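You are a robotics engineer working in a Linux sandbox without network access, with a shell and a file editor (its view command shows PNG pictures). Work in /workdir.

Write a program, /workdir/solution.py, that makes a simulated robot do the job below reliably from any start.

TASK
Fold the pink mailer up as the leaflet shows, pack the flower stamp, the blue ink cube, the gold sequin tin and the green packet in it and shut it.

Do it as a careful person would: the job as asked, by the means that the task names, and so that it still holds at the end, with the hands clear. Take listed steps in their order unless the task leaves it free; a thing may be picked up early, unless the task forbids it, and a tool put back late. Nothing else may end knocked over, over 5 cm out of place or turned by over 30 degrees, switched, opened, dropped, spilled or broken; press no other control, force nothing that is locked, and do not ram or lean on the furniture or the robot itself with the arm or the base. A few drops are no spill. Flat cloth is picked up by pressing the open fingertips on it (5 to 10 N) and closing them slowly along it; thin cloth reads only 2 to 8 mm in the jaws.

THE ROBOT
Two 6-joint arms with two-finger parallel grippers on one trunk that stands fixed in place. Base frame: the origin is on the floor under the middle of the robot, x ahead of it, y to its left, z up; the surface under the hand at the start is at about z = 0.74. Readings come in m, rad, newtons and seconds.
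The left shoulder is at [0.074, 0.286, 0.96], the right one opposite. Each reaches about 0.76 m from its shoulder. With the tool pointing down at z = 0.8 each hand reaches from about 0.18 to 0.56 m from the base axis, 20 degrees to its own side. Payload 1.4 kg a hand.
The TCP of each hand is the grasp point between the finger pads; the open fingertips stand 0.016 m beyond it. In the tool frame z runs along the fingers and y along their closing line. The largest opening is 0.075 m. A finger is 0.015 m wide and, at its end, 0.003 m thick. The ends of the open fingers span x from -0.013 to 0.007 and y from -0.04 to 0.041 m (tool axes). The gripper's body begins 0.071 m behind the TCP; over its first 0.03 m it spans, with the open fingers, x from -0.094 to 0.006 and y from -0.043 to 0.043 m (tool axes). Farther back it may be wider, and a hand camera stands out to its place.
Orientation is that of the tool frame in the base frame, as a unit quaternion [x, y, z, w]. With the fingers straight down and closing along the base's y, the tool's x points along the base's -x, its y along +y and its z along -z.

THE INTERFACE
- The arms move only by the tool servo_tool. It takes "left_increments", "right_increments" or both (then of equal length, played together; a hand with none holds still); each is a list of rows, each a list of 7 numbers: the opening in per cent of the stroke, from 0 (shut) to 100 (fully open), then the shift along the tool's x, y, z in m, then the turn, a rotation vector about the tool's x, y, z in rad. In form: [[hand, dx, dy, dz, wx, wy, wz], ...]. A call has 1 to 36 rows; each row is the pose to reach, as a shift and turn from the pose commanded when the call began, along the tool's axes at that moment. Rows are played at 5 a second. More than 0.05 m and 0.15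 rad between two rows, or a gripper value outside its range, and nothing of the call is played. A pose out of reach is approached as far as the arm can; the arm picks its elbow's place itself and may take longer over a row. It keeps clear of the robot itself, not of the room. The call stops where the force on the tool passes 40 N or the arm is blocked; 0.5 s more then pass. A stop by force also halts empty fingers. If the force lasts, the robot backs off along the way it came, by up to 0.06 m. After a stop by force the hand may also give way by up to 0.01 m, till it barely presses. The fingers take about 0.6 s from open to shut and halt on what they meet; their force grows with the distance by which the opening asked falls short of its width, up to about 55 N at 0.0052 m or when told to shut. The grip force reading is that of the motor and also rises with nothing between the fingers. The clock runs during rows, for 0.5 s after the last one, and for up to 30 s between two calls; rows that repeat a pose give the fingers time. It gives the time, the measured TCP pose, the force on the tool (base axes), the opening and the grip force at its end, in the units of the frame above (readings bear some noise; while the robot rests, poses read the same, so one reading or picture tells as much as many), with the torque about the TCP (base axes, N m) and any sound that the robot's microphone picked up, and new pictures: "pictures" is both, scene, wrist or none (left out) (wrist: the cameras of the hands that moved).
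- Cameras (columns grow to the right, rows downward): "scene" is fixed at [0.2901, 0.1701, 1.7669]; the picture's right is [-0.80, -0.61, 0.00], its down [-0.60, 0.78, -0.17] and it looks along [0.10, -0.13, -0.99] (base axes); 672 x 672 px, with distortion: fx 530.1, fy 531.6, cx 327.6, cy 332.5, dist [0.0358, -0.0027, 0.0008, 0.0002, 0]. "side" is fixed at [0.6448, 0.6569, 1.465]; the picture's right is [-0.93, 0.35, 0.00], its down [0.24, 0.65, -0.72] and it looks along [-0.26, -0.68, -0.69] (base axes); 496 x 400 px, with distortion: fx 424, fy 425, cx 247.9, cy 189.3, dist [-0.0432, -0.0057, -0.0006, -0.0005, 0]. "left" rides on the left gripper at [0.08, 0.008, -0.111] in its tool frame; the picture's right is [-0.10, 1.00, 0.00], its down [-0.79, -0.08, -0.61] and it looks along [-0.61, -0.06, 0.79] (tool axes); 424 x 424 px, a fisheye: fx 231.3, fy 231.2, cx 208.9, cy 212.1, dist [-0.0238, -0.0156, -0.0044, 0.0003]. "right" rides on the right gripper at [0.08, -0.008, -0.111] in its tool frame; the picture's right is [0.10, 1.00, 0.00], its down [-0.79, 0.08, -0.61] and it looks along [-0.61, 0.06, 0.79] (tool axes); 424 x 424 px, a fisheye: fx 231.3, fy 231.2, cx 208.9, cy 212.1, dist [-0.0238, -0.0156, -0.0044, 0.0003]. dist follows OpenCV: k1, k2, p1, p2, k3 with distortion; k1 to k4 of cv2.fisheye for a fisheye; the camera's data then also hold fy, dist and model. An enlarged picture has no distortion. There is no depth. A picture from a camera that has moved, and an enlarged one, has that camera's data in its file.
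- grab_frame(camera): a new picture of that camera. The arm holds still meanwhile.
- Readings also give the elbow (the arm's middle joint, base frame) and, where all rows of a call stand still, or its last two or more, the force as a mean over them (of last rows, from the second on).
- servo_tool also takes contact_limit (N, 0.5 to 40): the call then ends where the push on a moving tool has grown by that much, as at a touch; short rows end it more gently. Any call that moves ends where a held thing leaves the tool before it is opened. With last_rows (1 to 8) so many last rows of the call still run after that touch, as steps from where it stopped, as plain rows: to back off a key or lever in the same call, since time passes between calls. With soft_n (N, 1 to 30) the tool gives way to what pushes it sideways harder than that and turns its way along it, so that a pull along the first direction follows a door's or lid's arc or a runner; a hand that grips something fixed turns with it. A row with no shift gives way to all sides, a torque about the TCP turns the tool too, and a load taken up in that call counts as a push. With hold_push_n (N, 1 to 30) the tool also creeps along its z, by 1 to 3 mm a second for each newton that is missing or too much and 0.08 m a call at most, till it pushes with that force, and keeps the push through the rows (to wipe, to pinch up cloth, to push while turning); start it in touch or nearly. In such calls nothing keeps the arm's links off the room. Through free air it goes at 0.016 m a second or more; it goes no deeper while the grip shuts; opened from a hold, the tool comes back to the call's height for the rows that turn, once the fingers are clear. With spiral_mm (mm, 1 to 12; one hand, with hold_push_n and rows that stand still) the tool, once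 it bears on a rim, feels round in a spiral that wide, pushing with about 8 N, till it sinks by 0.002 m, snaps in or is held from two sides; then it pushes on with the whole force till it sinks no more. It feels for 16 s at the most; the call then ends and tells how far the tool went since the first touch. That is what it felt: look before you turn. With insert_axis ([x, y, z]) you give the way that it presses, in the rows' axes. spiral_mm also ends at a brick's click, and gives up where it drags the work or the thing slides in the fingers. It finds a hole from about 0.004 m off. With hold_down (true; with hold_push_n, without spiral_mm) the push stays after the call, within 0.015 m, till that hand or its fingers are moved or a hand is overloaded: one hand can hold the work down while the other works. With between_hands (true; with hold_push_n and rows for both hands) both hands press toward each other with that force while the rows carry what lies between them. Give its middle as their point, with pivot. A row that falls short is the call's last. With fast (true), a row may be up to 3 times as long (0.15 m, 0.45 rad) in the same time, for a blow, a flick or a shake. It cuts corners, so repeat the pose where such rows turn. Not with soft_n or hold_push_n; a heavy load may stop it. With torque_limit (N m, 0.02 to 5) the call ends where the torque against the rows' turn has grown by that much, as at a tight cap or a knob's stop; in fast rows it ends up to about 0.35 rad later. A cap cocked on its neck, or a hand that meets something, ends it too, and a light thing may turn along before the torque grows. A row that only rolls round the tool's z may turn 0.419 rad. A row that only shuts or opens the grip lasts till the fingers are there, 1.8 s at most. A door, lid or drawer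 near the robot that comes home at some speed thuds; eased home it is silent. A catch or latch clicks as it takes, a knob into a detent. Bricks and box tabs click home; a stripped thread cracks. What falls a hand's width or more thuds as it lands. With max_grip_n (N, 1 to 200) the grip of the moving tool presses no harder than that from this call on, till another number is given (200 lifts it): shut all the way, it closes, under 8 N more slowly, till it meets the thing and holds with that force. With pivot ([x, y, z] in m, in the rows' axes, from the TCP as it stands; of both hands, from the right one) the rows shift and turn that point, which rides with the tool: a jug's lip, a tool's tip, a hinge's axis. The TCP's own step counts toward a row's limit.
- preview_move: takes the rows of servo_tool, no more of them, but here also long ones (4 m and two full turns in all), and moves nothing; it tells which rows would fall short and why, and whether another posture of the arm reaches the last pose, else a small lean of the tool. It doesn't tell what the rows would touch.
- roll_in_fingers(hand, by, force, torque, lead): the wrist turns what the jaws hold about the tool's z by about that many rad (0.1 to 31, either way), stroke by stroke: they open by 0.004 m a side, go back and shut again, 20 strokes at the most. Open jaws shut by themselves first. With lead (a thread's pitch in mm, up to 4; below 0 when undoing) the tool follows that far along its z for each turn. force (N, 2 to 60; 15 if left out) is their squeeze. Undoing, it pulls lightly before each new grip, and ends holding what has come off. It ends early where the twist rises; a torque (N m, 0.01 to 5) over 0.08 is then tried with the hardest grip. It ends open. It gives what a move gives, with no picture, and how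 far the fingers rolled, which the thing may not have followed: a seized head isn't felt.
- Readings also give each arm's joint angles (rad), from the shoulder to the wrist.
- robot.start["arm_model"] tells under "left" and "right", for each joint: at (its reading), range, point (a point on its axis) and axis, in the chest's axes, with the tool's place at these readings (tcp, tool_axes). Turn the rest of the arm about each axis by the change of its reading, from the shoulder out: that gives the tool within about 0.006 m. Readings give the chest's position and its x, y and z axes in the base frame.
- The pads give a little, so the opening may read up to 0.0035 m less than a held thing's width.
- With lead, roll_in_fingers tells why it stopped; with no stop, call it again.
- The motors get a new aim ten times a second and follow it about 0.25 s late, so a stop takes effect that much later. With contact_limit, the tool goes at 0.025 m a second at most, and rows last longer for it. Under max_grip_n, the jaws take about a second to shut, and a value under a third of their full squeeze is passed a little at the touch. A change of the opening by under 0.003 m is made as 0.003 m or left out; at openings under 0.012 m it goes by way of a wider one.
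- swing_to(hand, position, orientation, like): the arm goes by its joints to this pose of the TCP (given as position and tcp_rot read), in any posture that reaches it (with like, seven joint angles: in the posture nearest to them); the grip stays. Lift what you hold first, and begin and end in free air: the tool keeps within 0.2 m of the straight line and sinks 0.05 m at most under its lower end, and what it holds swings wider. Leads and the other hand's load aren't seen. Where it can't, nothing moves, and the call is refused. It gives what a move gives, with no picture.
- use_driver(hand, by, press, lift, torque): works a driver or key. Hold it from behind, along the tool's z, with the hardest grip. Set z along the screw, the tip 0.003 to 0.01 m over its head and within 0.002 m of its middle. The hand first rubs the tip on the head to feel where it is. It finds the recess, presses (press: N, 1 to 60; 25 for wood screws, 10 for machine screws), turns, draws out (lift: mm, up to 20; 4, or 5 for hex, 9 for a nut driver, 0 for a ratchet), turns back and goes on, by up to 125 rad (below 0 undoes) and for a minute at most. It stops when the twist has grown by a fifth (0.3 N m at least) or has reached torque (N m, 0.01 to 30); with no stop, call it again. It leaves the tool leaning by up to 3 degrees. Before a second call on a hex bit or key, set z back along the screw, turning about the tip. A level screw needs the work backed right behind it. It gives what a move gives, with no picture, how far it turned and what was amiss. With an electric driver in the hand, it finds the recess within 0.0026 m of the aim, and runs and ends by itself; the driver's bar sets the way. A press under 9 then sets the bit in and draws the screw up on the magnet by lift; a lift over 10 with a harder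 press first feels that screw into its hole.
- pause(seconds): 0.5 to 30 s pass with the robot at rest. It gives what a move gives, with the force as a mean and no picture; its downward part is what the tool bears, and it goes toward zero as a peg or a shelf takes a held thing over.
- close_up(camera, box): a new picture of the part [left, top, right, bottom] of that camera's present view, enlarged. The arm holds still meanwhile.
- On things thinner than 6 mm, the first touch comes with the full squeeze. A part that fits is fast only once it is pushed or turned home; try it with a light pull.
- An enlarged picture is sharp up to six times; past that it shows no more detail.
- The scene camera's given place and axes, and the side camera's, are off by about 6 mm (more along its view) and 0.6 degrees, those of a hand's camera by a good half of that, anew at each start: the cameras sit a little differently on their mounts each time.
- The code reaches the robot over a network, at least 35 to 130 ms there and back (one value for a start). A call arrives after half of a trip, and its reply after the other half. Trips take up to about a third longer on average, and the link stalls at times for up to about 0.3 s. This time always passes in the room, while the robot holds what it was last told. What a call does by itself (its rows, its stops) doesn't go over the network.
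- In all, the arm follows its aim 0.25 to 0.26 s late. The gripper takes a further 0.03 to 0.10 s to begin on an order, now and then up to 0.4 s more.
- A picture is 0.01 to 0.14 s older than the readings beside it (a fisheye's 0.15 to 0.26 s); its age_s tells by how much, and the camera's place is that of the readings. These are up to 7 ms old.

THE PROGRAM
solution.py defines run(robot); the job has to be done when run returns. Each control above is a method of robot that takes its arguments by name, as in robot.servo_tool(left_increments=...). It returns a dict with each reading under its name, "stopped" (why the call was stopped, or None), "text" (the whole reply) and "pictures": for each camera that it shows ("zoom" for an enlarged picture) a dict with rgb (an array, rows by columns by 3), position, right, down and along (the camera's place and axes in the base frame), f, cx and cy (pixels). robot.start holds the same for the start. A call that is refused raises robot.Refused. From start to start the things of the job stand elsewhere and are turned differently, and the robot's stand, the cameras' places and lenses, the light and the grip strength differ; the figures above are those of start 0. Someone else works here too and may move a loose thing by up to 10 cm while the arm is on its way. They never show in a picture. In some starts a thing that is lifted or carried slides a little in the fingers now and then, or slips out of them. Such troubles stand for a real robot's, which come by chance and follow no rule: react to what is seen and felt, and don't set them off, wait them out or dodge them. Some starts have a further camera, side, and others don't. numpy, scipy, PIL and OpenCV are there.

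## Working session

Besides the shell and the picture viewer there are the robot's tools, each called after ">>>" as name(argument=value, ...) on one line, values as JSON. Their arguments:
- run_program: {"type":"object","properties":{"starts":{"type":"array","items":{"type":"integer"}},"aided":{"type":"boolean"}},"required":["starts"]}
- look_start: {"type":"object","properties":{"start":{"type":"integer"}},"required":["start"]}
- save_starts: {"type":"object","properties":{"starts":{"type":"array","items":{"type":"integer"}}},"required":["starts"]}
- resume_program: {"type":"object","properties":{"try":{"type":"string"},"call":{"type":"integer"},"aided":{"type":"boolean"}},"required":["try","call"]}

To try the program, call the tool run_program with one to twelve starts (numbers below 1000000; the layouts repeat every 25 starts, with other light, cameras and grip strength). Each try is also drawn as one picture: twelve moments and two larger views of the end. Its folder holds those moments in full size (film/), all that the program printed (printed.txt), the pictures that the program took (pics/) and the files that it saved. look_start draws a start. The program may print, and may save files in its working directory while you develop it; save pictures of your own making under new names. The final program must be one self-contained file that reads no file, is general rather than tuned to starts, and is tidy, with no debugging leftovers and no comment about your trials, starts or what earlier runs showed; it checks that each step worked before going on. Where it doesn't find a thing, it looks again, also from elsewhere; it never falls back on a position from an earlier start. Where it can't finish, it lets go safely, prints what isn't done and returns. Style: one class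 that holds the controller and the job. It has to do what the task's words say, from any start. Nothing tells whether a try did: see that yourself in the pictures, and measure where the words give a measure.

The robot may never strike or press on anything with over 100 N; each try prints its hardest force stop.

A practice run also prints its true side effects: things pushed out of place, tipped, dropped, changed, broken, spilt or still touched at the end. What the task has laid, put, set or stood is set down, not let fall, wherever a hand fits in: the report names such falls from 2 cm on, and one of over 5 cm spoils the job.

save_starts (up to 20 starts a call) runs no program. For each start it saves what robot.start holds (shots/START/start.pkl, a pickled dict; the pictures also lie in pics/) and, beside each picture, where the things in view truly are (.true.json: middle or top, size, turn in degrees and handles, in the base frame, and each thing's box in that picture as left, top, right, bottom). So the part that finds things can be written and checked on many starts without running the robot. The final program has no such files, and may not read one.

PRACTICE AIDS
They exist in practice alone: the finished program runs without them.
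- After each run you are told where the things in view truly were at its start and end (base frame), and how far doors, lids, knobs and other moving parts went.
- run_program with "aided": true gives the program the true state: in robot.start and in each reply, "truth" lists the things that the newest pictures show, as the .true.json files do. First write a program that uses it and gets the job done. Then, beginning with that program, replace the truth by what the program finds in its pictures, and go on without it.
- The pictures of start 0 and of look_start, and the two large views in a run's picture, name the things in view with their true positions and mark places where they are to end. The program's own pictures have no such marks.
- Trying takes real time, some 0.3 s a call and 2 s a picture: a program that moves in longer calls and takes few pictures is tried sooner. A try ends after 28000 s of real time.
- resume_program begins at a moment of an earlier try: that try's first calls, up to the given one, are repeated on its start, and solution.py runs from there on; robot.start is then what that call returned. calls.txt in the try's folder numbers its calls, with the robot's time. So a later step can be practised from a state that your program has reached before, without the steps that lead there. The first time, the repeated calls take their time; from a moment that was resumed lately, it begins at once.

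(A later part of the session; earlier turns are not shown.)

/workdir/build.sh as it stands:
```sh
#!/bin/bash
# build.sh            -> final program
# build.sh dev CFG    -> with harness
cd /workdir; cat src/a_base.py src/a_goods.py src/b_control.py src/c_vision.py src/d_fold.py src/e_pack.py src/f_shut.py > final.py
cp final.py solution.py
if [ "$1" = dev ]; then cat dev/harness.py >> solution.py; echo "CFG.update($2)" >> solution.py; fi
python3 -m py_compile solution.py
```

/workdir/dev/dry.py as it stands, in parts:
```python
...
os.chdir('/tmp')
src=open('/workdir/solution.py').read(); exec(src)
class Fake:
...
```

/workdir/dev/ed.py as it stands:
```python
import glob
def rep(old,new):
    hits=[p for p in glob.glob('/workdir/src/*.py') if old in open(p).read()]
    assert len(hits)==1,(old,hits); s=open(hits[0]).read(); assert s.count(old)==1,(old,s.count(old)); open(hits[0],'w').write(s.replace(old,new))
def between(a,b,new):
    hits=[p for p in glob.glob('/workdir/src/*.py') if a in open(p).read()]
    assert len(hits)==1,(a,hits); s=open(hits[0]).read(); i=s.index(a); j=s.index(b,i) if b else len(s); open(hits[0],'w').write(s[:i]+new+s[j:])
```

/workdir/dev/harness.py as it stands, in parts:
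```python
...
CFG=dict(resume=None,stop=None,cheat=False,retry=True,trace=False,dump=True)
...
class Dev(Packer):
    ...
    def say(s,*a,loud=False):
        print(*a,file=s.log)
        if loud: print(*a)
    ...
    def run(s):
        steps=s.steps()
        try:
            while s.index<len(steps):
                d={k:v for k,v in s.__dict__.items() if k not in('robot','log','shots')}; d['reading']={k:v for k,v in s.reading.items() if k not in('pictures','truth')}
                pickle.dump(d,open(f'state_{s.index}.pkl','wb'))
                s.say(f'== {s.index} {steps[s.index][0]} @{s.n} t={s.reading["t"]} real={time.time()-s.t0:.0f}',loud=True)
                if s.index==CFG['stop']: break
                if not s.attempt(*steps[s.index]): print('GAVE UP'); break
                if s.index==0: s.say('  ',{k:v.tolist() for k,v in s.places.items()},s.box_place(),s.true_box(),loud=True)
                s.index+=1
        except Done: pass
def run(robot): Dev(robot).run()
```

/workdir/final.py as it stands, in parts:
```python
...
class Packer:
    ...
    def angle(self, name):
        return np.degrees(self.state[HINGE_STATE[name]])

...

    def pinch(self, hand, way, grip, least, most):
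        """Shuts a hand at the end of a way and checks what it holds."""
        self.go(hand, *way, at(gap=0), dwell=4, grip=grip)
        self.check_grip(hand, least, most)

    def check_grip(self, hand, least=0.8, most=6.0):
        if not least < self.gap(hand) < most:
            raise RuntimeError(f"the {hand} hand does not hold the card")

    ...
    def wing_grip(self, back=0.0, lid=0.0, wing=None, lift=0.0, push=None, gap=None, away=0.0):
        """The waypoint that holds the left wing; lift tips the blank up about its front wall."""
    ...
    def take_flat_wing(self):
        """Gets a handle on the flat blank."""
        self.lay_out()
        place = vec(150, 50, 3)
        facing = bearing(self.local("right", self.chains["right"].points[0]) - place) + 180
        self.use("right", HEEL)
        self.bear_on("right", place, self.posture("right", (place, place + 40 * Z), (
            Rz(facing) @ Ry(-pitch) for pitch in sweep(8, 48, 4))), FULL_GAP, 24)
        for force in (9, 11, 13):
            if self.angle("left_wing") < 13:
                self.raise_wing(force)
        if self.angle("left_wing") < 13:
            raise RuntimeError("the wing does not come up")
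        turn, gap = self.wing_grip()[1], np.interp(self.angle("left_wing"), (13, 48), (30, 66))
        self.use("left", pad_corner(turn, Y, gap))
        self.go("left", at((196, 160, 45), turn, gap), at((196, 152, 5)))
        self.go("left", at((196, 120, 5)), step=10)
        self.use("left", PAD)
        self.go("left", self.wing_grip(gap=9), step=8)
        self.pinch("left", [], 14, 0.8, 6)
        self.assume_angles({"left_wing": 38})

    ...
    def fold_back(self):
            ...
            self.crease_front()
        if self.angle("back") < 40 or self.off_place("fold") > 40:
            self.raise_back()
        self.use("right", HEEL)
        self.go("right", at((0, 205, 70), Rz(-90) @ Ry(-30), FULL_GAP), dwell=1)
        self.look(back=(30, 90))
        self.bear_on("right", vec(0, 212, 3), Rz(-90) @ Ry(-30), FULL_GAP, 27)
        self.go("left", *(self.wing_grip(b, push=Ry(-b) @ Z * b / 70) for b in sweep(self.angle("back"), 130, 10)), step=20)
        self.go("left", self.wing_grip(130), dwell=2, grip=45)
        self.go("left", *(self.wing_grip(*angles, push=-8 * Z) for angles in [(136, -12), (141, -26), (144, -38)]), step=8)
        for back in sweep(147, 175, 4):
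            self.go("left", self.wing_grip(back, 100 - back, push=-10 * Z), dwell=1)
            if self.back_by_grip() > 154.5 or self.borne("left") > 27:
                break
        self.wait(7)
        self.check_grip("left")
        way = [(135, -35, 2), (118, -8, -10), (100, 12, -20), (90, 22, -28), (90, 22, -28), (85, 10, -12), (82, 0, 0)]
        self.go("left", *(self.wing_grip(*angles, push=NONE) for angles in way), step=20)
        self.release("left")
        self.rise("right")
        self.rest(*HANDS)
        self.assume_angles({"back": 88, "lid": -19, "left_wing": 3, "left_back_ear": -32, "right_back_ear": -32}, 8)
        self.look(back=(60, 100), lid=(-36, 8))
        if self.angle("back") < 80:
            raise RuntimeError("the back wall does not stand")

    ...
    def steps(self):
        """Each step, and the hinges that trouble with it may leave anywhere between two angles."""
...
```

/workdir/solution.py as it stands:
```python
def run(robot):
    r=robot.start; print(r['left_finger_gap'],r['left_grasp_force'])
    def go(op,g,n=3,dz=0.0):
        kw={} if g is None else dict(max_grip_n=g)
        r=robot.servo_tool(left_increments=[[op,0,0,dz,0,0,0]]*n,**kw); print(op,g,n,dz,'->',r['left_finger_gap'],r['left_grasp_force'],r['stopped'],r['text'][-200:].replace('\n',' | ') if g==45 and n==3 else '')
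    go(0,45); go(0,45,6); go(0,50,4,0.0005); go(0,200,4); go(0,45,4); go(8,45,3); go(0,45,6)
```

```bash
cd /workdir; cat > /tmp/e1.py <<'EOF'
exec(open('/workdir/dev/ed.py').read())
rep('''    def check_grip(self, hand''','''    def tighten(self, hand, grip):
        """Grips card harder; where the squeeze does not rise, the fingers take hold anew."""
        self.go(hand, at(gap=0), dwell=2, grip=grip)
        if self.reading[f"{hand}_grasp_force"] < 0.6 * grip:
            self.go(hand, at(gap=6), dwell=2)
            self.pinch(hand, [], grip)

    def check_grip(self, hand''')
rep('''    def pinch(self, hand, way, grip, least, most):''','''    def pinch(self, hand, way, grip, least=0.8, most=6.0):''')
rep('''self.go("left", self.wing_grip(130), dwell=2, grip=45)''','''self.tighten("left", 45)''')
rep('''if self.angle("back") < 80:
            raise RuntimeError("the back wall''','''if self.angle("back") < 86.5:
            raise RuntimeError("the back wall''')
EOF
python3 /tmp/e1.py; sed -i 's/, 0\.8, 6)$/)/' src/*.py; grep -n "pinch(" src/*.py; awk '/^== 12/,/^== 14/' runs/118_start2016/log.txt | grep "see \|approach\|==" | sed 's/ q=.*//' | cut -c1-150; awk '/^== 11/,/^== 13/' runs/118_start2012/log.txt | grep "see \|approach\|==" | sed 's/ q=.*//' | cut -c1-150
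```

```text
src/d_fold.py:38:    def pinch(self, hand, way, grip, least=0.8, most=6.0):
src/d_fold.py:48:            self.pinch(hand, [], grip)
src/d_fold.py:232:        self.pinch("left", [], 14)
src/d_fold.py:239:        self.pinch("left", [], 14)
src/d_fold.py:348:        self.pinch(hand, [at(gap=20), at(on_wall(90), gap=8)], 30)
src/d_fold.py:358:        self.pinch(hand, [at(gap=14)], 30, 5, 13)
src/f_shut.py:21:        self.pinch(hand, [at(gap=20)], 40)
src/f_shut.py:65:        self.pinch("left", [at(gap=20)], 40)
== 12 packing the gold sequin tin @373 t=581.3 real=1146
   see gold sequin tin #393 scene 0.82 [596. -16. 749.] 0 h=17  0.4s
#395 t=611.6 approach r tip=[ 177.9 -103.9  106.5] err=[-0.5  0.7 -0.1] rot=0.3 F=[ 2.7 -0.1  0.2] gap=66.0
   see gold sequin tin #397 right 0.85 [606.  -7. 749.] 10 h=17  0.4s
#398 t=615.9 approach r tip=[ 187.9 -100.9   16.6] err=[0.3 0.6 2. ] rot=0.1 F=[-1.2  0.1  1.2] gap=66.0
   see gold sequin tin #417 scene 0.84 [358.1 111.1 743. ] 0 h=17  0.3s
== 13 packing the green packet @417 t=644.8 real=1246
   see green packet #437 scene none (1) None
   see green packet #437 scene none (18) None
   see green packet #438 right none (1) None
   see green packet #438 right none (18) None
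   see green packet #439 left none (1) None
   see green packet #439 left none (18) None
   see green packet #443 scene 0.92 [340. 538. 740.] 40 h=17  0.3s
#445 t=685.2 approach l tip=[ 10.5 477.   81. ] err=[-0.5 -1.4  0.8] rot=0.4 F=[-0.4 -0.2  0.3] gap=75.0
   see green packet #447 left 0.84 [337. 541. 740.] 40 h=17  0.3s
#448 t=689.2 approach l tip=[  9.2 480.9   4.5] err=[ 0.5 -0.9  0.3] rot=0.2 F=[-0.1  0.6  0.2] gap=75.0
   see green packet #467 scene 0.92 [392.6  29.6 743. ] 10 h=17  0.3s
== 14 the right wing @467 t=717.9 real=1353
== 11 packing the blue ink cube @322 t=513.8 real=1003
   see blue ink cube #330 scene none (1) None
   see blue ink cube #330 scene none (18) None
   see blue ink cube #331 right none (1) None
   see blue ink cube #331 right none (18) None
   see blue ink cube #332 left none (1) None
   see blue ink cube #332 left none (18) None
   see blue ink cube #336 scene 0.91 [ 465. -308.  749.] 70 h=17  0.3s
#338 t=536.2 approach r tip=[   0.7 -380.5  114.8] err=[-1.7  0.2 -0.6] rot=0.2 F=[-0.7  0.5 -0.7] gap=55.6
   see blue ink cube #340 right 0.88 [ 462. -305.  749.] 75 h=17  0.3s
#341 t=540.4 approach r tip=[   1.5 -377.5   16.3] err=[0.1 0.6 0.9] rot=0.3 F=[-0.6 -0.   1. ] gap=55.6
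   see blue ink cube #360 scene 0.59 [454.5  43.9 743. ] 10 h=17  0.6s
== 12 packing the gold sequin tin @360 t=566.8 real=1084
   see gold sequin tin #368 scene none (1) None
   see gold sequin tin #368 scene none (18) None
   see gold sequin tin #369 right none (1) None
   see gold sequin tin #369 right none (18) None
   see gold sequin tin #370 left none (1) None
   see gold sequin tin #370 left none (18) None
   see gold sequin tin #374 scene 0.87 [ 537. -321.  749.] 0 h=17  0.3s
#376 t=588.9 approach r tip=[  70.  -404.8   88.6] err=[-1.4 -1.5 -0.6] rot=0.1 F=[-1.1  0.3 -0. ] gap=66.6
   see gold sequin tin #378 right 0.80 [ 542. -322.  749.] 5 h=17  0.5s
#379 t=593.1 approach r tip=[  73.  -403.8   13. ] err=[-1.9  1.2 -0.2] rot=0.2 F=[-0.5 -0.3  0.9] gap=66.6
   see gold sequin tin #398 scene 0.84 [381.   97.7 743. ] 0 h=17  0.3s
== 13 packing the green packet @398 t=620.6 real=1163
```

```bash
cd /workdir; ./build.sh dev "loud=False"; python3 - <<'EOF'
import re
s=open('/workdir/solution.py').read()
s=s.replace("""s.say(f'== {s.index} {steps[s.index][0]} @{s.n} t={s.reading["t"]} real={time.time()-s.t0:.0f}',loud=True)""","""s.say(f'== {s.index} {steps[s.index][0]} @{s.n} t={s.reading["t"]} real={time.time()-s.t0:.0f}',loud=CFG.get('loud',True))""")
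EOF
sed -i "s/real={time.time()-s.t0:.0f}',loud=True)/real={time.time()-s.t0:.0f}',loud=CFG.get('loud',True))/; s/s.box_place(),s.true_box(),loud=True)/s.box_place(),s.true_box(),loud=CFG.get('loud',True))/; s/print('GAVE UP'); break/print('GAVE UP at',s.index); break/" dev/harness.py; sed -i "s/        except Done: pass/            if s.index==len(steps): print('ALL DONE')\n        except Done: pass/" dev/harness.py; ./build.sh dev "loud=False"; tail -18 solution.py | cut -c1-150
```

```text
        s.say(traceback.format_exc()[-700:])
        if not CFG['retry']: raise Done
        Packer.let_go(s)
    def run(s):
        steps=s.steps()
        try:
            while s.index<len(steps):
                d={k:v for k,v in s.__dict__.items() if k not in('robot','log','shots')}; d['reading']={k:v for k,v in s.reading.items() if k not in('
                pickle.dump(d,open(f'state_{s.index}.pkl','wb'))
                s.say(f'== {s.index} {steps[s.index][0]} @{s.n} t={s.reading["t"]} real={time.time()-s.t0:.0f}',loud=CFG.get('loud',True))
                if s.index==CFG['stop']: break
                if not s.attempt(*steps[s.index]): print('GAVE UP at',s.index); break
                if s.index==0: s.say('  ',{k:v.tolist() for k,v in s.places.items()},s.box_place(),s.true_box(),loud=CFG.get('loud',True))
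                s.index+=1
            if s.index==len(steps): print('ALL DONE')
        except Done: pass
def run(robot): Dev(robot).run()
CFG.update(loud=False)
```

>>> run_program(starts=[3018,3000,3001,3002,3003,3005,3006,3009,3021,3022,3023,3024])

```text
start 3018: the program ran to its end; ended at 800 s after 521 calls; force stops 0; side effects: none; picture: runs/121_start3018/film.png
truly, at the start (base frame, m): pink mailer middle [0.406, 0.087, 0.741], turned -104.0 degrees; flower stamp middle [0.485, -0.135, 0.757], turned -140.0 degrees; pink mailer inside top [0.41, 0.086, 0.743], turned -104.0 degrees; blue ink cube middle [0.526, -0.195, 0.757], turned -154.0 degrees; gold sequin tin middle [0.568, -0.256, 0.757], turned -146.0 degrees; green packet middle [0.609, -0.316, 0.757], turned -142.0 degrees; pink mailer right front ear middle [0.288, -0.011, 0.741], turned to -0.0 degrees (shut 90.0, open 0.0); pink mailer front wall middle [0.316, 0.108, 0.741], turned to 0.0 degrees (shut 90.0, open 0.0); pink mailer right outer wall middle [0.376, -0.04, 0.741], turned to 0.0 degrees (shut 90.0, open 0.0); swap goods board middle [0.547, -0.226, 0.744], turned -146.0 degrees; pink mailer right inner wall middle [0.359, -0.107, 0.741], turned to 0.0 degrees (shut 90.0, open 0.0); pink mailer right wall top middle [0.367, -0.074, 0.741], turned to 0.0 degrees (shut 90.0, open 0.0); pink mailer left front ear middle [0.346, 0.227, 0.741], turned to -0.0 degrees (shut 90.0, open 0.0); pink mailer right back ear middle [0.466, -0.054, 0.741], turned to 0.0 degrees (shut 90.0, open 0.0); pink mailer back wall middle [0.497, 0.065, 0.741], turned to -0.0 degrees (shut 90.0, open 0.0); pink mailer left outer wall middle [0.437, 0.213, 0.741], turned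 to 0.0 degrees (shut 90.0, open 0.0)
truly, at the end (base frame, m): pink mailer middle [0.415, 0.064, 0.741], turned -84.0 degrees; flower stamp middle [0.443, 0.102, 0.751], turned -174.0 degrees; pink mailer inside top [0.419, 0.064, 0.743], turned -84.0 degrees; blue ink cube middle [0.458, 0.035, 0.751], turned -174.0 degrees; gold sequin tin middle [0.384, 0.094, 0.751], turned -114.0 degrees; green packet middle [0.397, 0.027, 0.751], turned -174.0 degrees; pink mailer left wall top middle [0.404, 0.159, 0.804], turned to 91.6 degrees (shut 90.0, open 0.0); pink mailer left outer wall middle [0.404, 0.162, 0.773], turned to 89.6 degrees (shut 90.0, open 0.0); pink mailer right wall top middle [0.425, -0.031, 0.805], turned to 87.6 degrees (shut 90.0, open 0.0); pink mailer left lid wing middle [0.406, 0.151, 0.779], turned to 89.0 degrees (shut 90.0, open 0.0); pink mailer left inner wall middle [0.405, 0.155, 0.773], turned to 87.7 degrees (shut 90.0, open 0.0); pink mailer left front ear middle [0.37, 0.155, 0.772], turned to 89.5 degrees (shut 90.0, open 0.0); pink mailer left back ear middle [0.438, 0.162, 0.771], turned to 89.6 degrees (shut 90.0, open 0.0); pink mailer right outer wall middle [0.425, -0.034, 0.773], turned to 89.6 degrees (shut 90.0, open 0.0); pink mailer right lid wing middle [0.425, -0.022, 0.779], turned to 90.0 degrees (shut 90.0, open 0.0); pink mailer right front ear middle [0.391, -0.034, 0.772], turned to 89.5 degrees (shut 90.0, open 0.0)
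truly, parts that move: pink mailer right front ear turns from 90 (shut) to 0 (open) degrees: -0 at the start, -61 to 154.3 on the way, 89.5 at the end; pink mailer front wall turns from 90 (shut) to 0 (open) degrees: 0 at the start, -0.1 to 155.6 on the way, 89.5 at the end; pink mailer right outer wall turns from 90 (shut) to 0 (open) degrees: 0 at the start, -13 to 90.4 on the way, 89.6 at the end; pink mailer right inner wall turns from 90 (shut) to 0 (open) degrees: 0 at the start, 0 to 111.3 on the way, 91.7 at the end; pink mailer right wall top turns from 90 (shut) to 0 (open) degrees: 0 at the start, -0.3 to 98.9 on the way, 87.6 at the end; pink mailer left front ear turns from 90 (shut) to 0 (open) degrees: -0 at the start, -61 to 160.2 on the way, 89.5 at the end; pink mailer right back ear turns from 90 (shut) to 0 (open) degrees: 0 at the start, -69.4 to 144.4 on the way, 89.5 at the end; pink mailer back wall turns from 90 (shut) to 0 (open) degrees: -0 at the start, -0.1 to 92.2 on the way, 91.1 at the end
ALL DONE

start 3000: the program ran to its end; ended at 811 s after 518 calls; force stops 0; side effects: swap board was pushed out of place; picture: runs/121_start3000/film.png
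truly, at the start (base frame, m): pink mailer middle [0.308, 0.145, 0.741], turned -109.0 degrees; flower stamp middle [0.435, -0.31, 0.757], turned 41.0 degrees; pink mailer inside top [0.312, 0.144, 0.743], turned -109.0 degrees; blue ink cube middle [0.393, -0.25, 0.757], turned 27.0 degrees; gold sequin tin middle [0.35, -0.189, 0.757], turned 35.0 degrees; green packet middle [0.308, -0.13, 0.757], turned 39.0 degrees; swap goods board middle [0.372, -0.22, 0.744], turned 35.0 degrees; pink mailer right outer wall middle [0.265, 0.023, 0.741], turned to 0.0 degrees (shut 90.0, open 0.0); pink mailer right wall top middle [0.254, -0.01, 0.741], turned to 0.0 degrees (shut 90.0, open 0.0); pink mailer right front ear middle [0.181, 0.06, 0.741], turned to -0.0 degrees (shut 90.0, open 0.0); pink mailer right inner wall middle [0.242, -0.043, 0.741], turned to 0.0 degrees (shut 90.0, open 0.0); pink mailer right back ear middle [0.354, -0.001, 0.741], turned to 0.0 degrees (shut 90.0, open 0.0); pink mailer front wall middle [0.22, 0.176, 0.741], turned to 0.0 degrees (shut 90.0, open 0.0); pink mailer back wall middle [0.396, 0.115, 0.741], turned to -0.0 degrees (shut 90.0, open 0.0); pink mailer right lid wing middle [0.447, -0.02, 0.741], turned to 0.0 degrees (shut 90.0, open 0.0); pink mailer lid middle [0.482, 0.084, 0.741], turned to -0.0 degrees (shut 90.0, open 0.0)
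truly, at the end (base frame, m): pink mailer middle [0.424, 0.067, 0.741], turned -83.0 degrees; flower stamp middle [0.453, 0.103, 0.751], turned 9.0 degrees; pink mailer inside top [0.428, 0.067, 0.743], turned -83.0 degrees; blue ink cube middle [0.468, 0.036, 0.751], turned 7.0 degrees; gold sequin tin middle [0.397, 0.095, 0.751], turned 22.0 degrees; green packet middle [0.41, 0.028, 0.751], turned 6.0 degrees; pink mailer right wall top middle [0.436, -0.028, 0.805], turned to 89.3 degrees (shut 90.0, open 0.0); pink mailer left wall top middle [0.412, 0.161, 0.804], turned to 90.8 degrees (shut 90.0, open 0.0); pink mailer right outer wall middle [0.437, -0.031, 0.773], turned to 89.6 degrees (shut 90.0, open 0.0); pink mailer right front ear middle [0.402, -0.032, 0.772], turned to 89.5 degrees (shut 90.0, open 0.0); pink mailer right lid wing middle [0.436, -0.02, 0.779], turned to 89.6 degrees (shut 90.0, open 0.0); pink mailer right inner wall middle [0.436, -0.024, 0.774], turned to 90.1 degrees (shut 90.0, open 0.0); pink mailer left outer wall middle [0.412, 0.164, 0.773], turned to 89.6 degrees (shut 90.0, open 0.0); pink mailer left lid wing middle [0.414, 0.153, 0.779], turned to 89.1 degrees (shut 90.0, open 0.0); pink mailer left inner wall middle [0.412, 0.157, 0.773], turned to 88.5 degrees (shut 90.0, open 0.0); pink mailer left front ear middle [0.378, 0.157, 0.772], turned to 89.5 degrees (shut 90.0, open 0.0)
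truly, parts that move: pink mailer right outer wall turns from 90 (shut) to 0 (open) degrees: 0 at the start, -11.8 to 90.4 on the way, 89.6 at the end; pink mailer right wall top turns from 90 (shut) to 0 (open) degrees: 0 at the start, -0.3 to 98.3 on the way, 89.3 at the end; pink mailer right front ear turns from 90 (shut) to 0 (open) degrees: -0 at the start, -63.7 to 152.4 on the way, 89.5 at the end; pink mailer right inner wall turns from 90 (shut) to 0 (open) degrees: 0 at the start, 0 to 108.2 on the way, 90.1 at the end; pink mailer right back ear turns from 90 (shut) to 0 (open) degrees: 0 at the start, -70 to 145.9 on the way, 89.5 at the end; pink mailer front wall turns from 90 (shut) to 0 (open) degrees: 0 at the start, 0 to 156.5 on the way, 89.4 at the end; pink mailer back wall turns from 90 (shut) to 0 (open) degrees: -0 at the start, -0.1 to 92.2 on the way, 89.3 at the end; pink mailer right lid wing turns from 90 (shut) to 0 (open) degrees: 0 at the start, 0 to 153.8 on the way, 89.6 at the end
ALL DONE

start 3001: the program ran to its end; ended at 859 s after 539 calls; force stops 0; side effects: none; picture: runs/121_start3001/film.png
truly, at the start (base frame, m): pink mailer middle [0.326, 0.139, 0.741], turned -107.0 degrees; flower stamp middle [0.449, -0.343, 0.757], turned 68.0 degrees; pink mailer inside top [0.33, 0.138, 0.743], turned -107.0 degrees; blue ink cube middle [0.385, -0.309, 0.757], turned 54.0 degrees; gold sequin tin middle [0.32, -0.274, 0.757], turned 62.0 degrees; green packet middle [0.255, -0.239, 0.757], turned 66.0 degrees; swap goods board middle [0.352, -0.291, 0.744], turned 62.0 degrees; pink mailer right outer wall middle [0.287, 0.015, 0.741], turned to 0.0 degrees (shut 90.0, open 0.0); pink mailer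 right front ear middle [0.202, 0.049, 0.741], turned to -0.0 degrees (shut 90.0, open 0.0); pink mailer right wall top middle [0.277, -0.018, 0.741], turned to 0.0 degrees (shut 90.0, open 0.0); pink mailer right inner wall middle [0.267, -0.051, 0.741], turned to 0.0 degrees (shut 90.0, open 0.0); pink mailer front wall middle [0.237, 0.167, 0.741], turned to 0.0 degrees (shut 90.0, open 0.0); pink mailer right back ear middle [0.377, -0.005, 0.741], turned to 0.0 degrees (shut 90.0, open 0.0); pink mailer back wall middle [0.415, 0.111, 0.741], turned to -0.0 degrees (shut 90.0, open 0.0); pink mailer right lid wing middle [0.47, -0.021, 0.741], turned to 0.0 degrees (shut 90.0, open 0.0); pink mailer left front ear middle [0.275, 0.283, 0.741], turned to -0.0 degrees (shut 90.0, open 0.0)
truly, at the end (base frame, m): pink mailer middle [0.415, 0.079, 0.741], turned -84.0 degrees; flower stamp middle [0.446, 0.117, 0.751], turned 97.0 degrees; pink mailer inside top [0.419, 0.079, 0.743], turned -84.0 degrees; blue ink cube middle [0.459, 0.053, 0.751], turned 96.0 degrees; gold sequin tin middle [0.384, 0.11, 0.751], turned 74.0 degrees; green packet middle [0.39, 0.04, 0.751], turned 6.0 degrees; pink mailer right wall top middle [0.425, -0.016, 0.805], turned to 88.5 degrees (shut 90.0, open 0.0); pink mailer left wall top middle [0.405, 0.174, 0.804], turned to 91.2 degrees (shut 90.0, open 0.0); pink mailer right outer wall middle [0.425, -0.019, 0.773], turned to 89.6 degrees (shut 90.0, open 0.0); pink mailer left outer wall middle [0.404, 0.177, 0.773], turned to 89.6 degrees (shut 90.0, open 0.0); pink mailer right front ear middle [0.391, -0.019, 0.772], turned to 89.5 degrees (shut 90.0, open 0.0); pink mailer right lid wing middle [0.425, -0.008, 0.779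], turned to 89.1 degrees (shut 90.0, open 0.0); pink mailer right inner wall middle [0.425, -0.012, 0.774], turned to 90.8 degrees (shut 90.0, open 0.0); pink mailer left inner wall middle [0.405, 0.17, 0.773], turned to 88.2 degrees (shut 90.0, open 0.0); pink mailer left front ear middle [0.371, 0.17, 0.772], turned to 89.5 degrees (shut 90.0, open 0.0); pink mailer left lid wing middle [0.406, 0.165, 0.779], turned to 91.7 degrees (shut 90.0, open 0.0)
truly, parts that move: pink mailer right outer wall turns from 90 (shut) to 0 (open) degrees: 0 at the start, -12.2 to 90.4 on the way, 89.6 at the end; pink mailer right front ear turns from 90 (shut) to 0 (open) degrees: -0 at the start, -63.2 to 156.6 on the way, 89.5 at the end; pink mailer right wall top turns from 90 (shut) to 0 (open) degrees: 0 at the start, -0.4 to 98.9 on the way, 88.5 at the end; pink mailer right inner wall turns from 90 (shut) to 0 (open) degrees: 0 at the start, 0 to 109.6 on the way, 90.8 at the end; pink mailer front wall turns from 90 (shut) to 0 (open) degrees: 0 at the start, 0 to 156.3 on the way, 89.6 at the end; pink mailer right back ear turns from 90 (shut) to 0 (open) degrees: 0 at the start, -67.5 to 146.8 on the way, 89.6 at the end; pink mailer back wall turns from 90 (shut) to 0 (open) degrees: -0 at the start, -0.1 to 92.2 on the way, 89.3 at the end; pink mailer right lid wing turns from 90 (shut) to 0 (open) degrees: 0 at the start, 0 to 152.4 on the way, 89.1 at the end
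Trouble with packing the green packet: the right hand does not hold the good.
ALL DONE

start 3002: the program ran to its end; ended at 614 s after 387 calls; force stops 0; side effects: none; picture: runs/121_start3002/film.png
truly, at the start (base frame, m): pink mailer middle [0.369, 0.15, 0.741], turned -109.0 degrees; flower stamp middle [0.366, -0.232, 0.757], turned -55.0 degrees; pink mailer inside top [0.373, 0.149, 0.743], turned -109.0 degrees; blue ink cube middle [0.43, -0.197, 0.757], turned -69.0 degrees; gold sequin tin middle [0.495, -0.161, 0.757], turned -61.0 degrees; green packet middle [0.559, -0.126, 0.757], turned -57.0 degrees; pink mailer right front ear middle [0.243, 0.064, 0.741], turned to -0.0 degrees (shut 90.0, open 0.0); pink mailer right outer wall middle [0.327, 0.027, 0.741], turned to 0.0 degrees (shut 90.0, open 0.0); pink mailer front wall middle [0.281, 0.18, 0.741], turned to 0.0 degrees (shut 90.0, open 0.0); pink mailer right wall top middle [0.316, -0.006, 0.741], turned to 0.0 degrees (shut 90.0, open 0.0); pink mailer right inner wall middle [0.305, -0.038, 0.741], turned to 0.0 degrees (shut 90.0, open 0.0); pink mailer right back ear middle [0.416, 0.005, 0.741], turned to 0.0 degrees (shut 90.0, open 0.0); swap goods board middle [0.462, -0.179, 0.744], turned -61.0 degrees; pink mailer back wall middle [0.457, 0.12, 0.741], turned to -0.0 degrees (shut 90.0, open 0.0); pink mailer left front ear middle [0.321, 0.296, 0.741], turned to -0.0 degrees (shut 90.0, open 0.0); pink mailer left outer wall middle [0.41, 0.273, 0.741], turned to 0.0 degrees (shut 90.0, open 0.0)
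truly, at the end (base frame, m): pink mailer middle [0.413, 0.18, 0.741], turned -86.0 degrees; flower stamp middle [0.366, -0.232, 0.757], turned -55.0 degrees; pink mailer inside top [0.417, 0.181, 0.743], turned -86.0 degrees; blue ink cube middle [0.43, -0.197, 0.757], turned -69.0 degrees; gold sequin tin middle [0.495, -0.161, 0.757], turned -61.0 degrees; green packet middle [0.559, -0.126, 0.757], turned -57.0 degrees; pink mailer left wall top middle [0.407, 0.275, 0.805], turned to 83.4 degrees (shut 90.0, open 0.0); pink mailer right lid wing middle [0.507, 0.076, 0.86], turned to 0.3 degrees (shut 90.0, open 0.0); pink mailer right wall top middle [0.419, 0.085, 0.805], turned to 86.6 degrees (shut 90.0, open 0.0); pink mailer left lid wing middle [0.492, 0.296, 0.86], turned to 1.5 degrees (shut 90.0, open 0.0); pink mailer left outer wall middle [0.407, 0.279, 0.773], turned to 89.6 degrees (shut 90.0, open 0.0); pink mailer right outer wall middle [0.419, 0.082, 0.773], turned to 89.6 degrees (shut 90.0, open 0.0); pink mailer left front ear middle [0.373, 0.273, 0.772], turned to 89.5 degrees (shut 90.0, open 0.0); pink mailer left inner wall middle [0.407, 0.272, 0.774], turned to 95.9 degrees (shut 90.0, open 0.0); pink mailer right inner wall middle [0.419, 0.089, 0.774], turned to 92.8 degrees (shut 90.0, open 0.0); pink mailer right front ear middle [0.385, 0.083, 0.772], turned to 89.5 degrees (shut 90.0, open 0.0)
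truly, parts that move: pink mailer right front ear turns from 90 (shut) to 0 (open) degrees: -0 at the start, -64.7 to 151.6 on the way, 89.5 at the end; pink mailer right outer wall turns from 90 (shut) to 0 (open) degrees: 0 at the start, -14.8 to 90.4 on the way, 89.6 at the end; pink mailer front wall turns from 90 (shut) to 0 (open) degrees: 0 at the start, 0 to 156.8 on the way, 90 at the end; pink mailer right wall top turns from 90 (shut) to 0 (open) degrees: 0 at the start, -0.3 to 99.5 on the way, 86.6 at the end; pink mailer right inner wall turns from 90 (shut) to 0 (open) degrees: 0 at the start, 0 to 108.6 on the way, 92.8 at the end; pink mailer right back ear turns from 90 (shut) to 0 (open) degrees: 0 at the start, -67.9 to 148.6 on the way, 89.5 at the end; pink mailer back wall turns from 90 (shut) to 0 (open) degrees: -0 at the start, -0.1 to 92.2 on the way, 89.5 at the end; pink mailer left front ear turns from 90 (shut) to 0 (open) degrees: -0 at the start, -64.7 to 159.3 on the way, 89.5 at the end
Trouble with the left wall: a pose was out of reach.
While letting go: a pose was out of reach.
Trouble with the left wall: a pose was out of reach.
While letting go: a pose was out of reach.
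Trouble with the left wall: a pose was out of reach.
While letting go: a pose was out of reach.
Trouble with the left wall: a pose was out of reach.
While letting go: a pose was out of reach.
GAVE UP at 8

start 3003: the program ran to its end; ended at 545 s after 347 calls; force stops 0; side effects: none; picture: runs/121_start3003/film.png
truly, at the start (base frame, m): pink mailer middle [0.431, 0.226, 0.741], turned -117.0 degrees; flower stamp middle [0.371, -0.163, 0.757], turned -94.0 degrees; pink mailer inside top [0.434, 0.224, 0.743], turned -117.0 degrees; blue ink cube middle [0.442, -0.176, 0.757], turned -108.0 degrees; gold sequin tin middle [0.515, -0.19, 0.757], turned -100.0 degrees; green packet middle [0.587, -0.203, 0.757], turned -96.0 degrees; pink mailer right front ear middle [0.293, 0.159, 0.741], turned to -0.0 degrees (shut 90.0, open 0.0); pink mailer right outer wall middle [0.371, 0.11, 0.741], turned to 0.0 degrees (shut 90.0, open 0.0); pink mailer front wall middle [0.348, 0.268, 0.741], turned to 0.0 degrees (shut 90.0, open 0.0); pink mailer right wall top middle [0.355, 0.079, 0.741], turned to 0.0 degrees (shut 90.0, open 0.0); swap goods board middle [0.479, -0.183, 0.744], turned -100.0 degrees; pink mailer right inner wall middle [0.34, 0.049, 0.741], turned to 0.0 degrees (shut 90.0, open 0.0); pink mailer right back ear middle [0.456, 0.075, 0.741], turned to 0.0 degrees (shut 90.0, open 0.0); pink mailer back wall middle [0.514, 0.183, 0.741], turned to -0.0 degrees (shut 90.0, open 0.0); pink mailer left front ear middle [0.405, 0.377, 0.741], turned to -0.0 degrees (shut 90.0, open 0.0); pink mailer left outer wall middle [0.49, 0.342, 0.741], turned to 0.0 degrees (shut 90.0, open 0.0)
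truly, at the end (base frame, m): pink mailer middle [0.408, 0.189, 0.741], turned -85.0 degrees; flower stamp middle [0.371, -0.163, 0.757], turned -94.0 degrees; pink mailer inside top [0.412, 0.189, 0.743], turned -85.0 degrees; blue ink cube middle [0.442, -0.176, 0.757], turned -108.0 degrees; gold sequin tin middle [0.515, -0.19, 0.757], turned -100.0 degrees; green packet middle [0.587, -0.203, 0.757], turned -96.0 degrees; pink mailer right wall top middle [0.421, 0.05, 0.794], turned to 16.5 degrees (shut 90.0, open 0.0); pink mailer right inner wall middle [0.419, 0.073, 0.817], turned to 72.4 degrees (shut 90.0, open 0.0); pink mailer left lid wing middle [0.492, 0.307, 0.858], turned to 3.3 degrees (shut 90.0, open 0.0); pink mailer left inner wall middle [0.39, 0.387, 0.743], turned to 0.2 degrees (shut 90.0, open 0.0); pink mailer right lid wing middle [0.513, 0.088, 0.857], turned to 0.2 degrees (shut 90.0, open 0.0); pink mailer right outer wall middle [0.419, 0.071, 0.766], turned to 51.6 degrees (shut 90.0, open 0.0); pink mailer left wall top middle [0.393, 0.353, 0.742], turned to 0.6 degrees (shut 90.0, open 0.0); pink mailer right front ear middle [0.383, 0.09, 0.772], turned to 87.9 degrees (shut 90.0, open 0.0); pink mailer left front ear middle [0.365, 0.279, 0.772], turned to 91.5 degrees (shut 90.0, open 0.0); pink mailer left outer wall middle [0.396, 0.318, 0.742], turned to 0.5 degrees (shut 90.0, open 0.0)
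truly, parts that move: pink mailer right front ear turns from 90 (shut) to 0 (open) degrees: -0 at the start, -64.5 to 150.4 on the way, 87.9 at the end; pink mailer right outer wall turns from 90 (shut) to 0 (open) degrees: 0 at the start, -14.1 to 90.5 on the way, 51.6 at the end; pink mailer front wall turns from 90 (shut) to 0 (open) degrees: 0 at the start, -0.1 to 156.7 on the way, 89.2 at the end; pink mailer right wall top turns from 90 (shut) to 0 (open) degrees: 0 at the start, -10.3 to 98.7 on the way, 16.5 at the end; pink mailer right inner wall turns from 90 (shut) to 0 (open) degrees: 0 at the start, -0.1 to 128.3 on the way, 72.4 at the end; pink mailer right back ear turns from 90 (shut) to 0 (open) degrees: 0 at the start, -69.8 to 146.6 on the way, 85.5 at the end; pink mailer back wall turns from 90 (shut) to 0 (open) degrees: -0 at the start, -0.1 to 92.2 on the way, 86.8 at the end; pink mailer left front ear turns from 90 (shut) to 0 (open) degrees: -0 at the start, -64.5 to 157 on the way, 91.5 at the end
Trouble with the right wall: the right wall's tabs did not click.
Trouble with the right wall: the right hand does not hold the card.
Trouble with the right wall: the right wall's tabs did not click.
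Trouble with the right wall: the right hand does not hold the card.
GAVE UP at 7

start 3005: the program ran to its end; ended at 808 s after 487 calls; force stops 0; side effects: none; picture: runs/121_start3005/film.png
truly, at the start (base frame, m): pink mailer middle [0.323, 0.194, 0.741], turned -99.0 degrees; flower stamp middle [0.503, -0.335, 0.757], turned 8.0 degrees; pink mailer inside top [0.327, 0.194, 0.743], turned -99.0 degrees; blue ink cube middle [0.502, -0.262, 0.757], turned -6.0 degrees; gold sequin tin middle [0.5, -0.188, 0.757], turned 2.0 degrees; green packet middle [0.498, -0.115, 0.757], turned 6.0 degrees; pink mailer right outer wall middle [0.302, 0.066, 0.741], turned to 0.0 degrees (shut 90.0, open 0.0); pink mailer right wall top middle [0.296, 0.032, 0.741], turned to 0.0 degrees (shut 90.0, open 0.0); pink mailer right back ear middle [0.394, 0.059, 0.741], turned to 0.0 degrees (shut 90.0, open 0.0); pink mailer right inner wall middle [0.291, -0.002, 0.741], turned to 0.0 degrees (shut 90.0, open 0.0); pink mailer right front ear middle [0.213, 0.088, 0.741], turned to -0.0 degrees (shut 90.0, open 0.0); pink mailer back wall middle [0.415, 0.179, 0.741], turned to -0.0 degrees (shut 90.0, open 0.0); pink mailer front wall middle [0.231, 0.209, 0.741], turned to 0.0 degrees (shut 90.0, open 0.0); pink mailer right lid wing middle [0.488, 0.055, 0.741], turned to 0.0 degrees (shut 90.0, open 0.0); pink mailer lid middle [0.505, 0.165, 0.741], turned to -0.0 degrees (shut 90.0, open 0.0); pink mailer left outer wall middle [0.344, 0.323, 0.741], turned to 0.0 degrees (shut 90.0, open 0.0)
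truly, at the end (base frame, m): pink mailer middle [0.406, 0.061, 0.741], turned -82.0 degrees; flower stamp middle [0.436, 0.099, 0.751], turned 8.0 degrees; pink mailer inside top [0.41, 0.061, 0.743], turned -82.0 degrees; blue ink cube middle [0.384, -0.066, 0.758], turned 4.0 degrees; gold sequin tin middle [0.5, -0.188, 0.757], turned 2.0 degrees; green packet middle [0.498, -0.115, 0.757], turned 6.0 degrees; pink mailer left lid wing middle [0.479, 0.182, 0.86], turned to 1.1 degrees (shut 90.0, open 0.0); pink mailer right wall top middle [0.419, -0.034, 0.805], turned to 88.4 degrees (shut 90.0, open 0.0); pink mailer left wall top middle [0.394, 0.155, 0.804], turned to 90.9 degrees (shut 90.0, open 0.0); pink mailer right lid wing middle [0.508, -0.037, 0.86], turned to 0.2 degrees (shut 90.0, open 0.0); pink mailer right outer wall middle [0.419, -0.037, 0.773], turned to 89.6 degrees (shut 90.0, open 0.0); pink mailer left outer wall middle [0.393, 0.158, 0.773], turned to 89.6 degrees (shut 90.0, open 0.0); pink mailer right front ear middle [0.385, -0.038, 0.772], turned to 89.5 degrees (shut 90.0, open 0.0); pink mailer right inner wall middle [0.418, -0.03, 0.774], turned to 91.0 degrees (shut 90.0, open 0.0); pink mailer left inner wall middle [0.394, 0.151, 0.773], turned to 88.4 degrees (shut 90.0, open 0.0); pink mailer left back ear middle [0.428, 0.159, 0.772], turned to 89.5 degrees (shut 90.0, open 0.0)
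truly, parts that move: pink mailer right outer wall turns from 90 (shut) to 0 (open) degrees: 0 at the start, -15.4 to 90.4 on the way, 89.6 at the end; pink mailer right wall top turns from 90 (shut) to 0 (open) degrees: 0 at the start, -0.4 to 98.3 on the way, 88.4 at the end; pink mailer right back ear turns from 90 (shut) to 0 (open) degrees: 0 at the start, -69.3 to 145.7 on the way, 89.5 at the end; pink mailer right inner wall turns from 90 (shut) to 0 (open) degrees: 0 at the start, 0 to 111.2 on the way, 91 at the end; pink mailer right front ear turns from 90 (shut) to 0 (open) degrees: -0 at the start, -60.7 to 153.7 on the way, 89.5 at the end; pink mailer back wall turns from 90 (shut) to 0 (open) degrees: -0 at the start, -0.1 to 92.2 on the way, 89.2 at the end; pink mailer front wall turns from 90 (shut) to 0 (open) degrees: 0 at the start, 0 to 155.6 on the way, 89.9 at the end; pink mailer right lid wing turns from 90 (shut) to 0 (open) degrees: 0 at the start, 0 to 0.3 on the way, 0.2 at the end
Trouble with packing the blue ink cube: the right hand does not hold the good.
Trouble with packing the blue ink cube: the blue ink cube cannot be seen.
Trouble with packing the blue ink cube: the blue ink cube cannot be seen.
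Trouble with packing the blue ink cube: the blue ink cube cannot be seen.
GAVE UP at 11

start 3006: the program ran to its end; ended at 829 s after 517 calls; force stops 0; side effects: none; picture: runs/121_start3006/film.png
truly, at the start (base frame, m): pink mailer middle [0.415, 0.061, 0.741], turned -68.0 degrees; flower stamp middle [0.378, -0.246, 0.757], turned -126.0 degrees; pink mailer inside top [0.418, 0.062, 0.743], turned -68.0 degrees; blue ink cube middle [0.433, -0.294, 0.757], turned -140.0 degrees; gold sequin tin middle [0.488, -0.343, 0.757], turned -132.0 degrees; green packet middle [0.543, -0.392, 0.757], turned -128.0 degrees; pink mailer front wall middle [0.329, 0.026, 0.741], turned to 0.0 degrees (shut 90.0, open 0.0); pink mailer left front ear middle [0.284, 0.14, 0.741], turned to -0.0 degrees (shut 90.0, open 0.0); pink mailer right front ear middle [0.375, -0.087, 0.741], turned to -0.0 degrees (shut 90.0, open 0.0); pink mailer left outer wall middle [0.366, 0.181, 0.741], turned to 0.0 degrees (shut 90.0, open 0.0); swap goods board middle [0.461, -0.319, 0.744], turned -132.0 degrees; pink mailer left wall top middle [0.353, 0.214, 0.741], turned to 0.0 degrees (shut 90.0, open 0.0); pink mailer right outer wall middle [0.463, -0.06, 0.741], turned to 0.0 degrees (shut 90.0, open 0.0); pink mailer left inner wall middle [0.34, 0.245, 0.741], turned to 0.0 degrees (shut 90.0, open 0.0); pink mailer back wall middle [0.501, 0.096, 0.741], turned to -0.0 degrees (shut 90.0, open 0.0); pink mailer right wall top middle [0.476, -0.092, 0.741], turned to 0.0 degrees (shut 90.0, open 0.0)
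truly, at the end (base frame, m): pink mailer middle [0.425, 0.083, 0.741], turned -86.0 degrees; flower stamp middle [0.451, 0.118, 0.751], turned -177.0 degrees; pink mailer inside top [0.429, 0.083, 0.743], turned -86.0 degrees; blue ink cube middle [0.464, 0.048, 0.751], turned -176.0 degrees; gold sequin tin middle [0.395, 0.113, 0.751], turned -117.0 degrees; green packet middle [0.398, 0.044, 0.751], turned -88.0 degrees; pink mailer left wall top middle [0.418, 0.178, 0.804], turned to 90.7 degrees (shut 90.0, open 0.0); pink mailer right wall top middle [0.432, -0.012, 0.805], turned to 87.8 degrees (shut 90.0, open 0.0); pink mailer left outer wall middle [0.418, 0.181, 0.773], turned to 89.6 degrees (shut 90.0, open 0.0); pink mailer left front ear middle [0.384, 0.175, 0.772], turned to 89.5 degrees (shut 90.0, open 0.0); pink mailer left inner wall middle [0.418, 0.174, 0.773], turned to 88.6 degrees (shut 90.0, open 0.0); pink mailer left lid wing middle [0.419, 0.169, 0.779], turned to 92.0 degrees (shut 90.0, open 0.0); pink mailer left back ear middle [0.452, 0.18, 0.771], turned to 89.6 degrees (shut 90.0, open 0.0); pink mailer right outer wall middle [0.432, -0.015, 0.773], turned to 89.6 degrees (shut 90.0, open 0.0); pink mailer right lid wing middle [0.432, -0.004, 0.779], turned to 89.1 degrees (shut 90.0, open 0.0); pink mailer right inner wall middle [0.431, -0.008, 0.774], turned to 91.6 degrees (shut 90.0, open 0.0)
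truly, parts that move: pink mailer front wall turns from 90 (shut) to 0 (open) degrees: 0 at the start, -0.3 to 157.2 on the way, 89.6 at the end; pink mailer left front ear turns from 90 (shut) to 0 (open) degrees: -0 at the start, -65.9 to 156.3 on the way, 89.5 at the end; pink mailer right front ear turns from 90 (shut) to 0 (open) degrees: -0 at the start, -65.9 to 154 on the way, 89.5 at the end; pink mailer left outer wall turns from 90 (shut) to 0 (open) degrees: 0 at the start, 0 to 90.4 on the way, 89.6 at the end; pink mailer left wall top turns from 90 (shut) to 0 (open) degrees: 0 at the start, 0 to 98.2 on the way, 90.7 at the end; pink mailer right outer wall turns from 90 (shut) to 0 (open) degrees: 0 at the start, -12.8 to 90.4 on the way, 89.6 at the end; pink mailer left inner wall turns from 90 (shut) to 0 (open) degrees: 0 at the start, 0 to 105.9 on the way, 88.6 at the end; pink mailer back wall turns from 90 (shut) to 0 (open) degrees: -0 at the start, -0.1 to 92.2 on the way, 91.2 at the end
ALL DONE

start 3009: the program ran to its end; ended at 848 s after 540 calls; force stops 0; side effects: none; picture: runs/121_start3009/film.png
truly, at the start (base frame, m): pink mailer middle [0.374, 0.173, 0.741], turned -92.0 degrees; flower stamp middle [0.409, -0.306, 0.757], turned -50.0 degrees; pink mailer inside top [0.378, 0.173, 0.743], turned -92.0 degrees; blue ink cube middle [0.469, -0.265, 0.757], turned -64.0 degrees; gold sequin tin middle [0.53, -0.224, 0.757], turned -56.0 degrees; green packet middle [0.591, -0.183, 0.757], turned -52.0 degrees; swap goods board middle [0.5, -0.244, 0.744], turned -56.0 degrees; pink mailer right front ear middle [0.279, 0.054, 0.741], turned to -0.0 degrees (shut 90.0, open 0.0); pink mailer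 front wall middle [0.282, 0.176, 0.741], turned to 0.0 degrees (shut 90.0, open 0.0); pink mailer right outer wall middle [0.37, 0.043, 0.741], turned to 0.0 degrees (shut 90.0, open 0.0); pink mailer right wall top middle [0.369, 0.008, 0.741], turned to 0.0 degrees (shut 90.0, open 0.0); pink mailer right inner wall middle [0.368, -0.026, 0.741], turned to 0.0 degrees (shut 90.0, open 0.0); pink mailer right back ear middle [0.462, 0.048, 0.741], turned to 0.0 degrees (shut 90.0, open 0.0); pink mailer left front ear middle [0.287, 0.298, 0.741], turned to -0.0 degrees (shut 90.0, open 0.0); pink mailer back wall middle [0.468, 0.17, 0.741], turned to -0.0 degrees (shut 90.0, open 0.0); pink mailer left outer wall middle [0.379, 0.303, 0.741], turned to 0.0 degrees (shut 90.0, open 0.0)
truly, at the end (base frame, m): pink mailer middle [0.425, 0.072, 0.741], turned -84.0 degrees; flower stamp middle [0.464, 0.109, 0.751], turned -84.0 degrees; pink mailer inside top [0.429, 0.072, 0.743], turned -84.0 degrees; blue ink cube middle [0.469, 0.045, 0.751], turned -85.0 degrees; gold sequin tin middle [0.395, 0.101, 0.751], turned -58.0 degrees; green packet middle [0.397, 0.034, 0.751], turned -85.0 degrees; pink mailer right wall top middle [0.435, -0.023, 0.805], turned to 89.3 degrees (shut 90.0, open 0.0); pink mailer left wall top middle [0.416, 0.167, 0.804], turned to 91.1 degrees (shut 90.0, open 0.0); pink mailer left outer wall middle [0.415, 0.17, 0.773], turned to 89.6 degrees (shut 90.0, open 0.0); pink mailer right outer wall middle [0.436, -0.026, 0.773], turned to 89.6 degrees (shut 90.0, open 0.0); pink mailer right front ear middle [0.401, -0.026, 0.772], turned to 89.5 degrees (shut 90.0, open 0.0); pink mailer right lid wing middle [0.435, -0.015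, 0.779], turned to 89.1 degrees (shut 90.0, open 0.0); pink mailer left lid wing middle [0.417, 0.158, 0.779], turned to 90.2 degrees (shut 90.0, open 0.0); pink mailer right inner wall middle [0.435, -0.019, 0.774], turned to 90.1 degrees (shut 90.0, open 0.0); pink mailer left inner wall middle [0.416, 0.163, 0.773], turned to 88.3 degrees (shut 90.0, open 0.0); pink mailer left front ear middle [0.382, 0.163, 0.772], turned to 89.5 degrees (shut 90.0, open 0.0)
truly, parts that move: pink mailer right front ear turns from 90 (shut) to 0 (open) degrees: -0 at the start, -60.8 to 152.6 on the way, 89.5 at the end; pink mailer front wall turns from 90 (shut) to 0 (open) degrees: 0 at the start, 0 to 155.6 on the way, 89.4 at the end; pink mailer right outer wall turns from 90 (shut) to 0 (open) degrees: 0 at the start, -12.3 to 90.4 on the way, 89.6 at the end; pink mailer right wall top turns from 90 (shut) to 0 (open) degrees: 0 at the start, -0.3 to 98.2 on the way, 89.3 at the end; pink mailer right inner wall turns from 90 (shut) to 0 (open) degrees: 0 at the start, 0 to 108.5 on the way, 90.1 at the end; pink mailer right back ear turns from 90 (shut) to 0 (open) degrees: 0 at the start, -69.1 to 145.6 on the way, 89.5 at the end; pink mailer left front ear turns from 90 (shut) to 0 (open) degrees: -0 at the start, -60.8 to 157 on the way, 89.5 at the end; pink mailer back wall turns from 90 (shut) to 0 (open) degrees: -0 at the start, -0.1 to 92.2 on the way, 89.3 at the end
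Trouble with packing the blue ink cube: the right hand does not hold the good.
ALL DONE

start 3021: the program ran to its end; ended at 786 s after 503 calls; force stops 0; side effects: none; picture: runs/121_start3021/film.png
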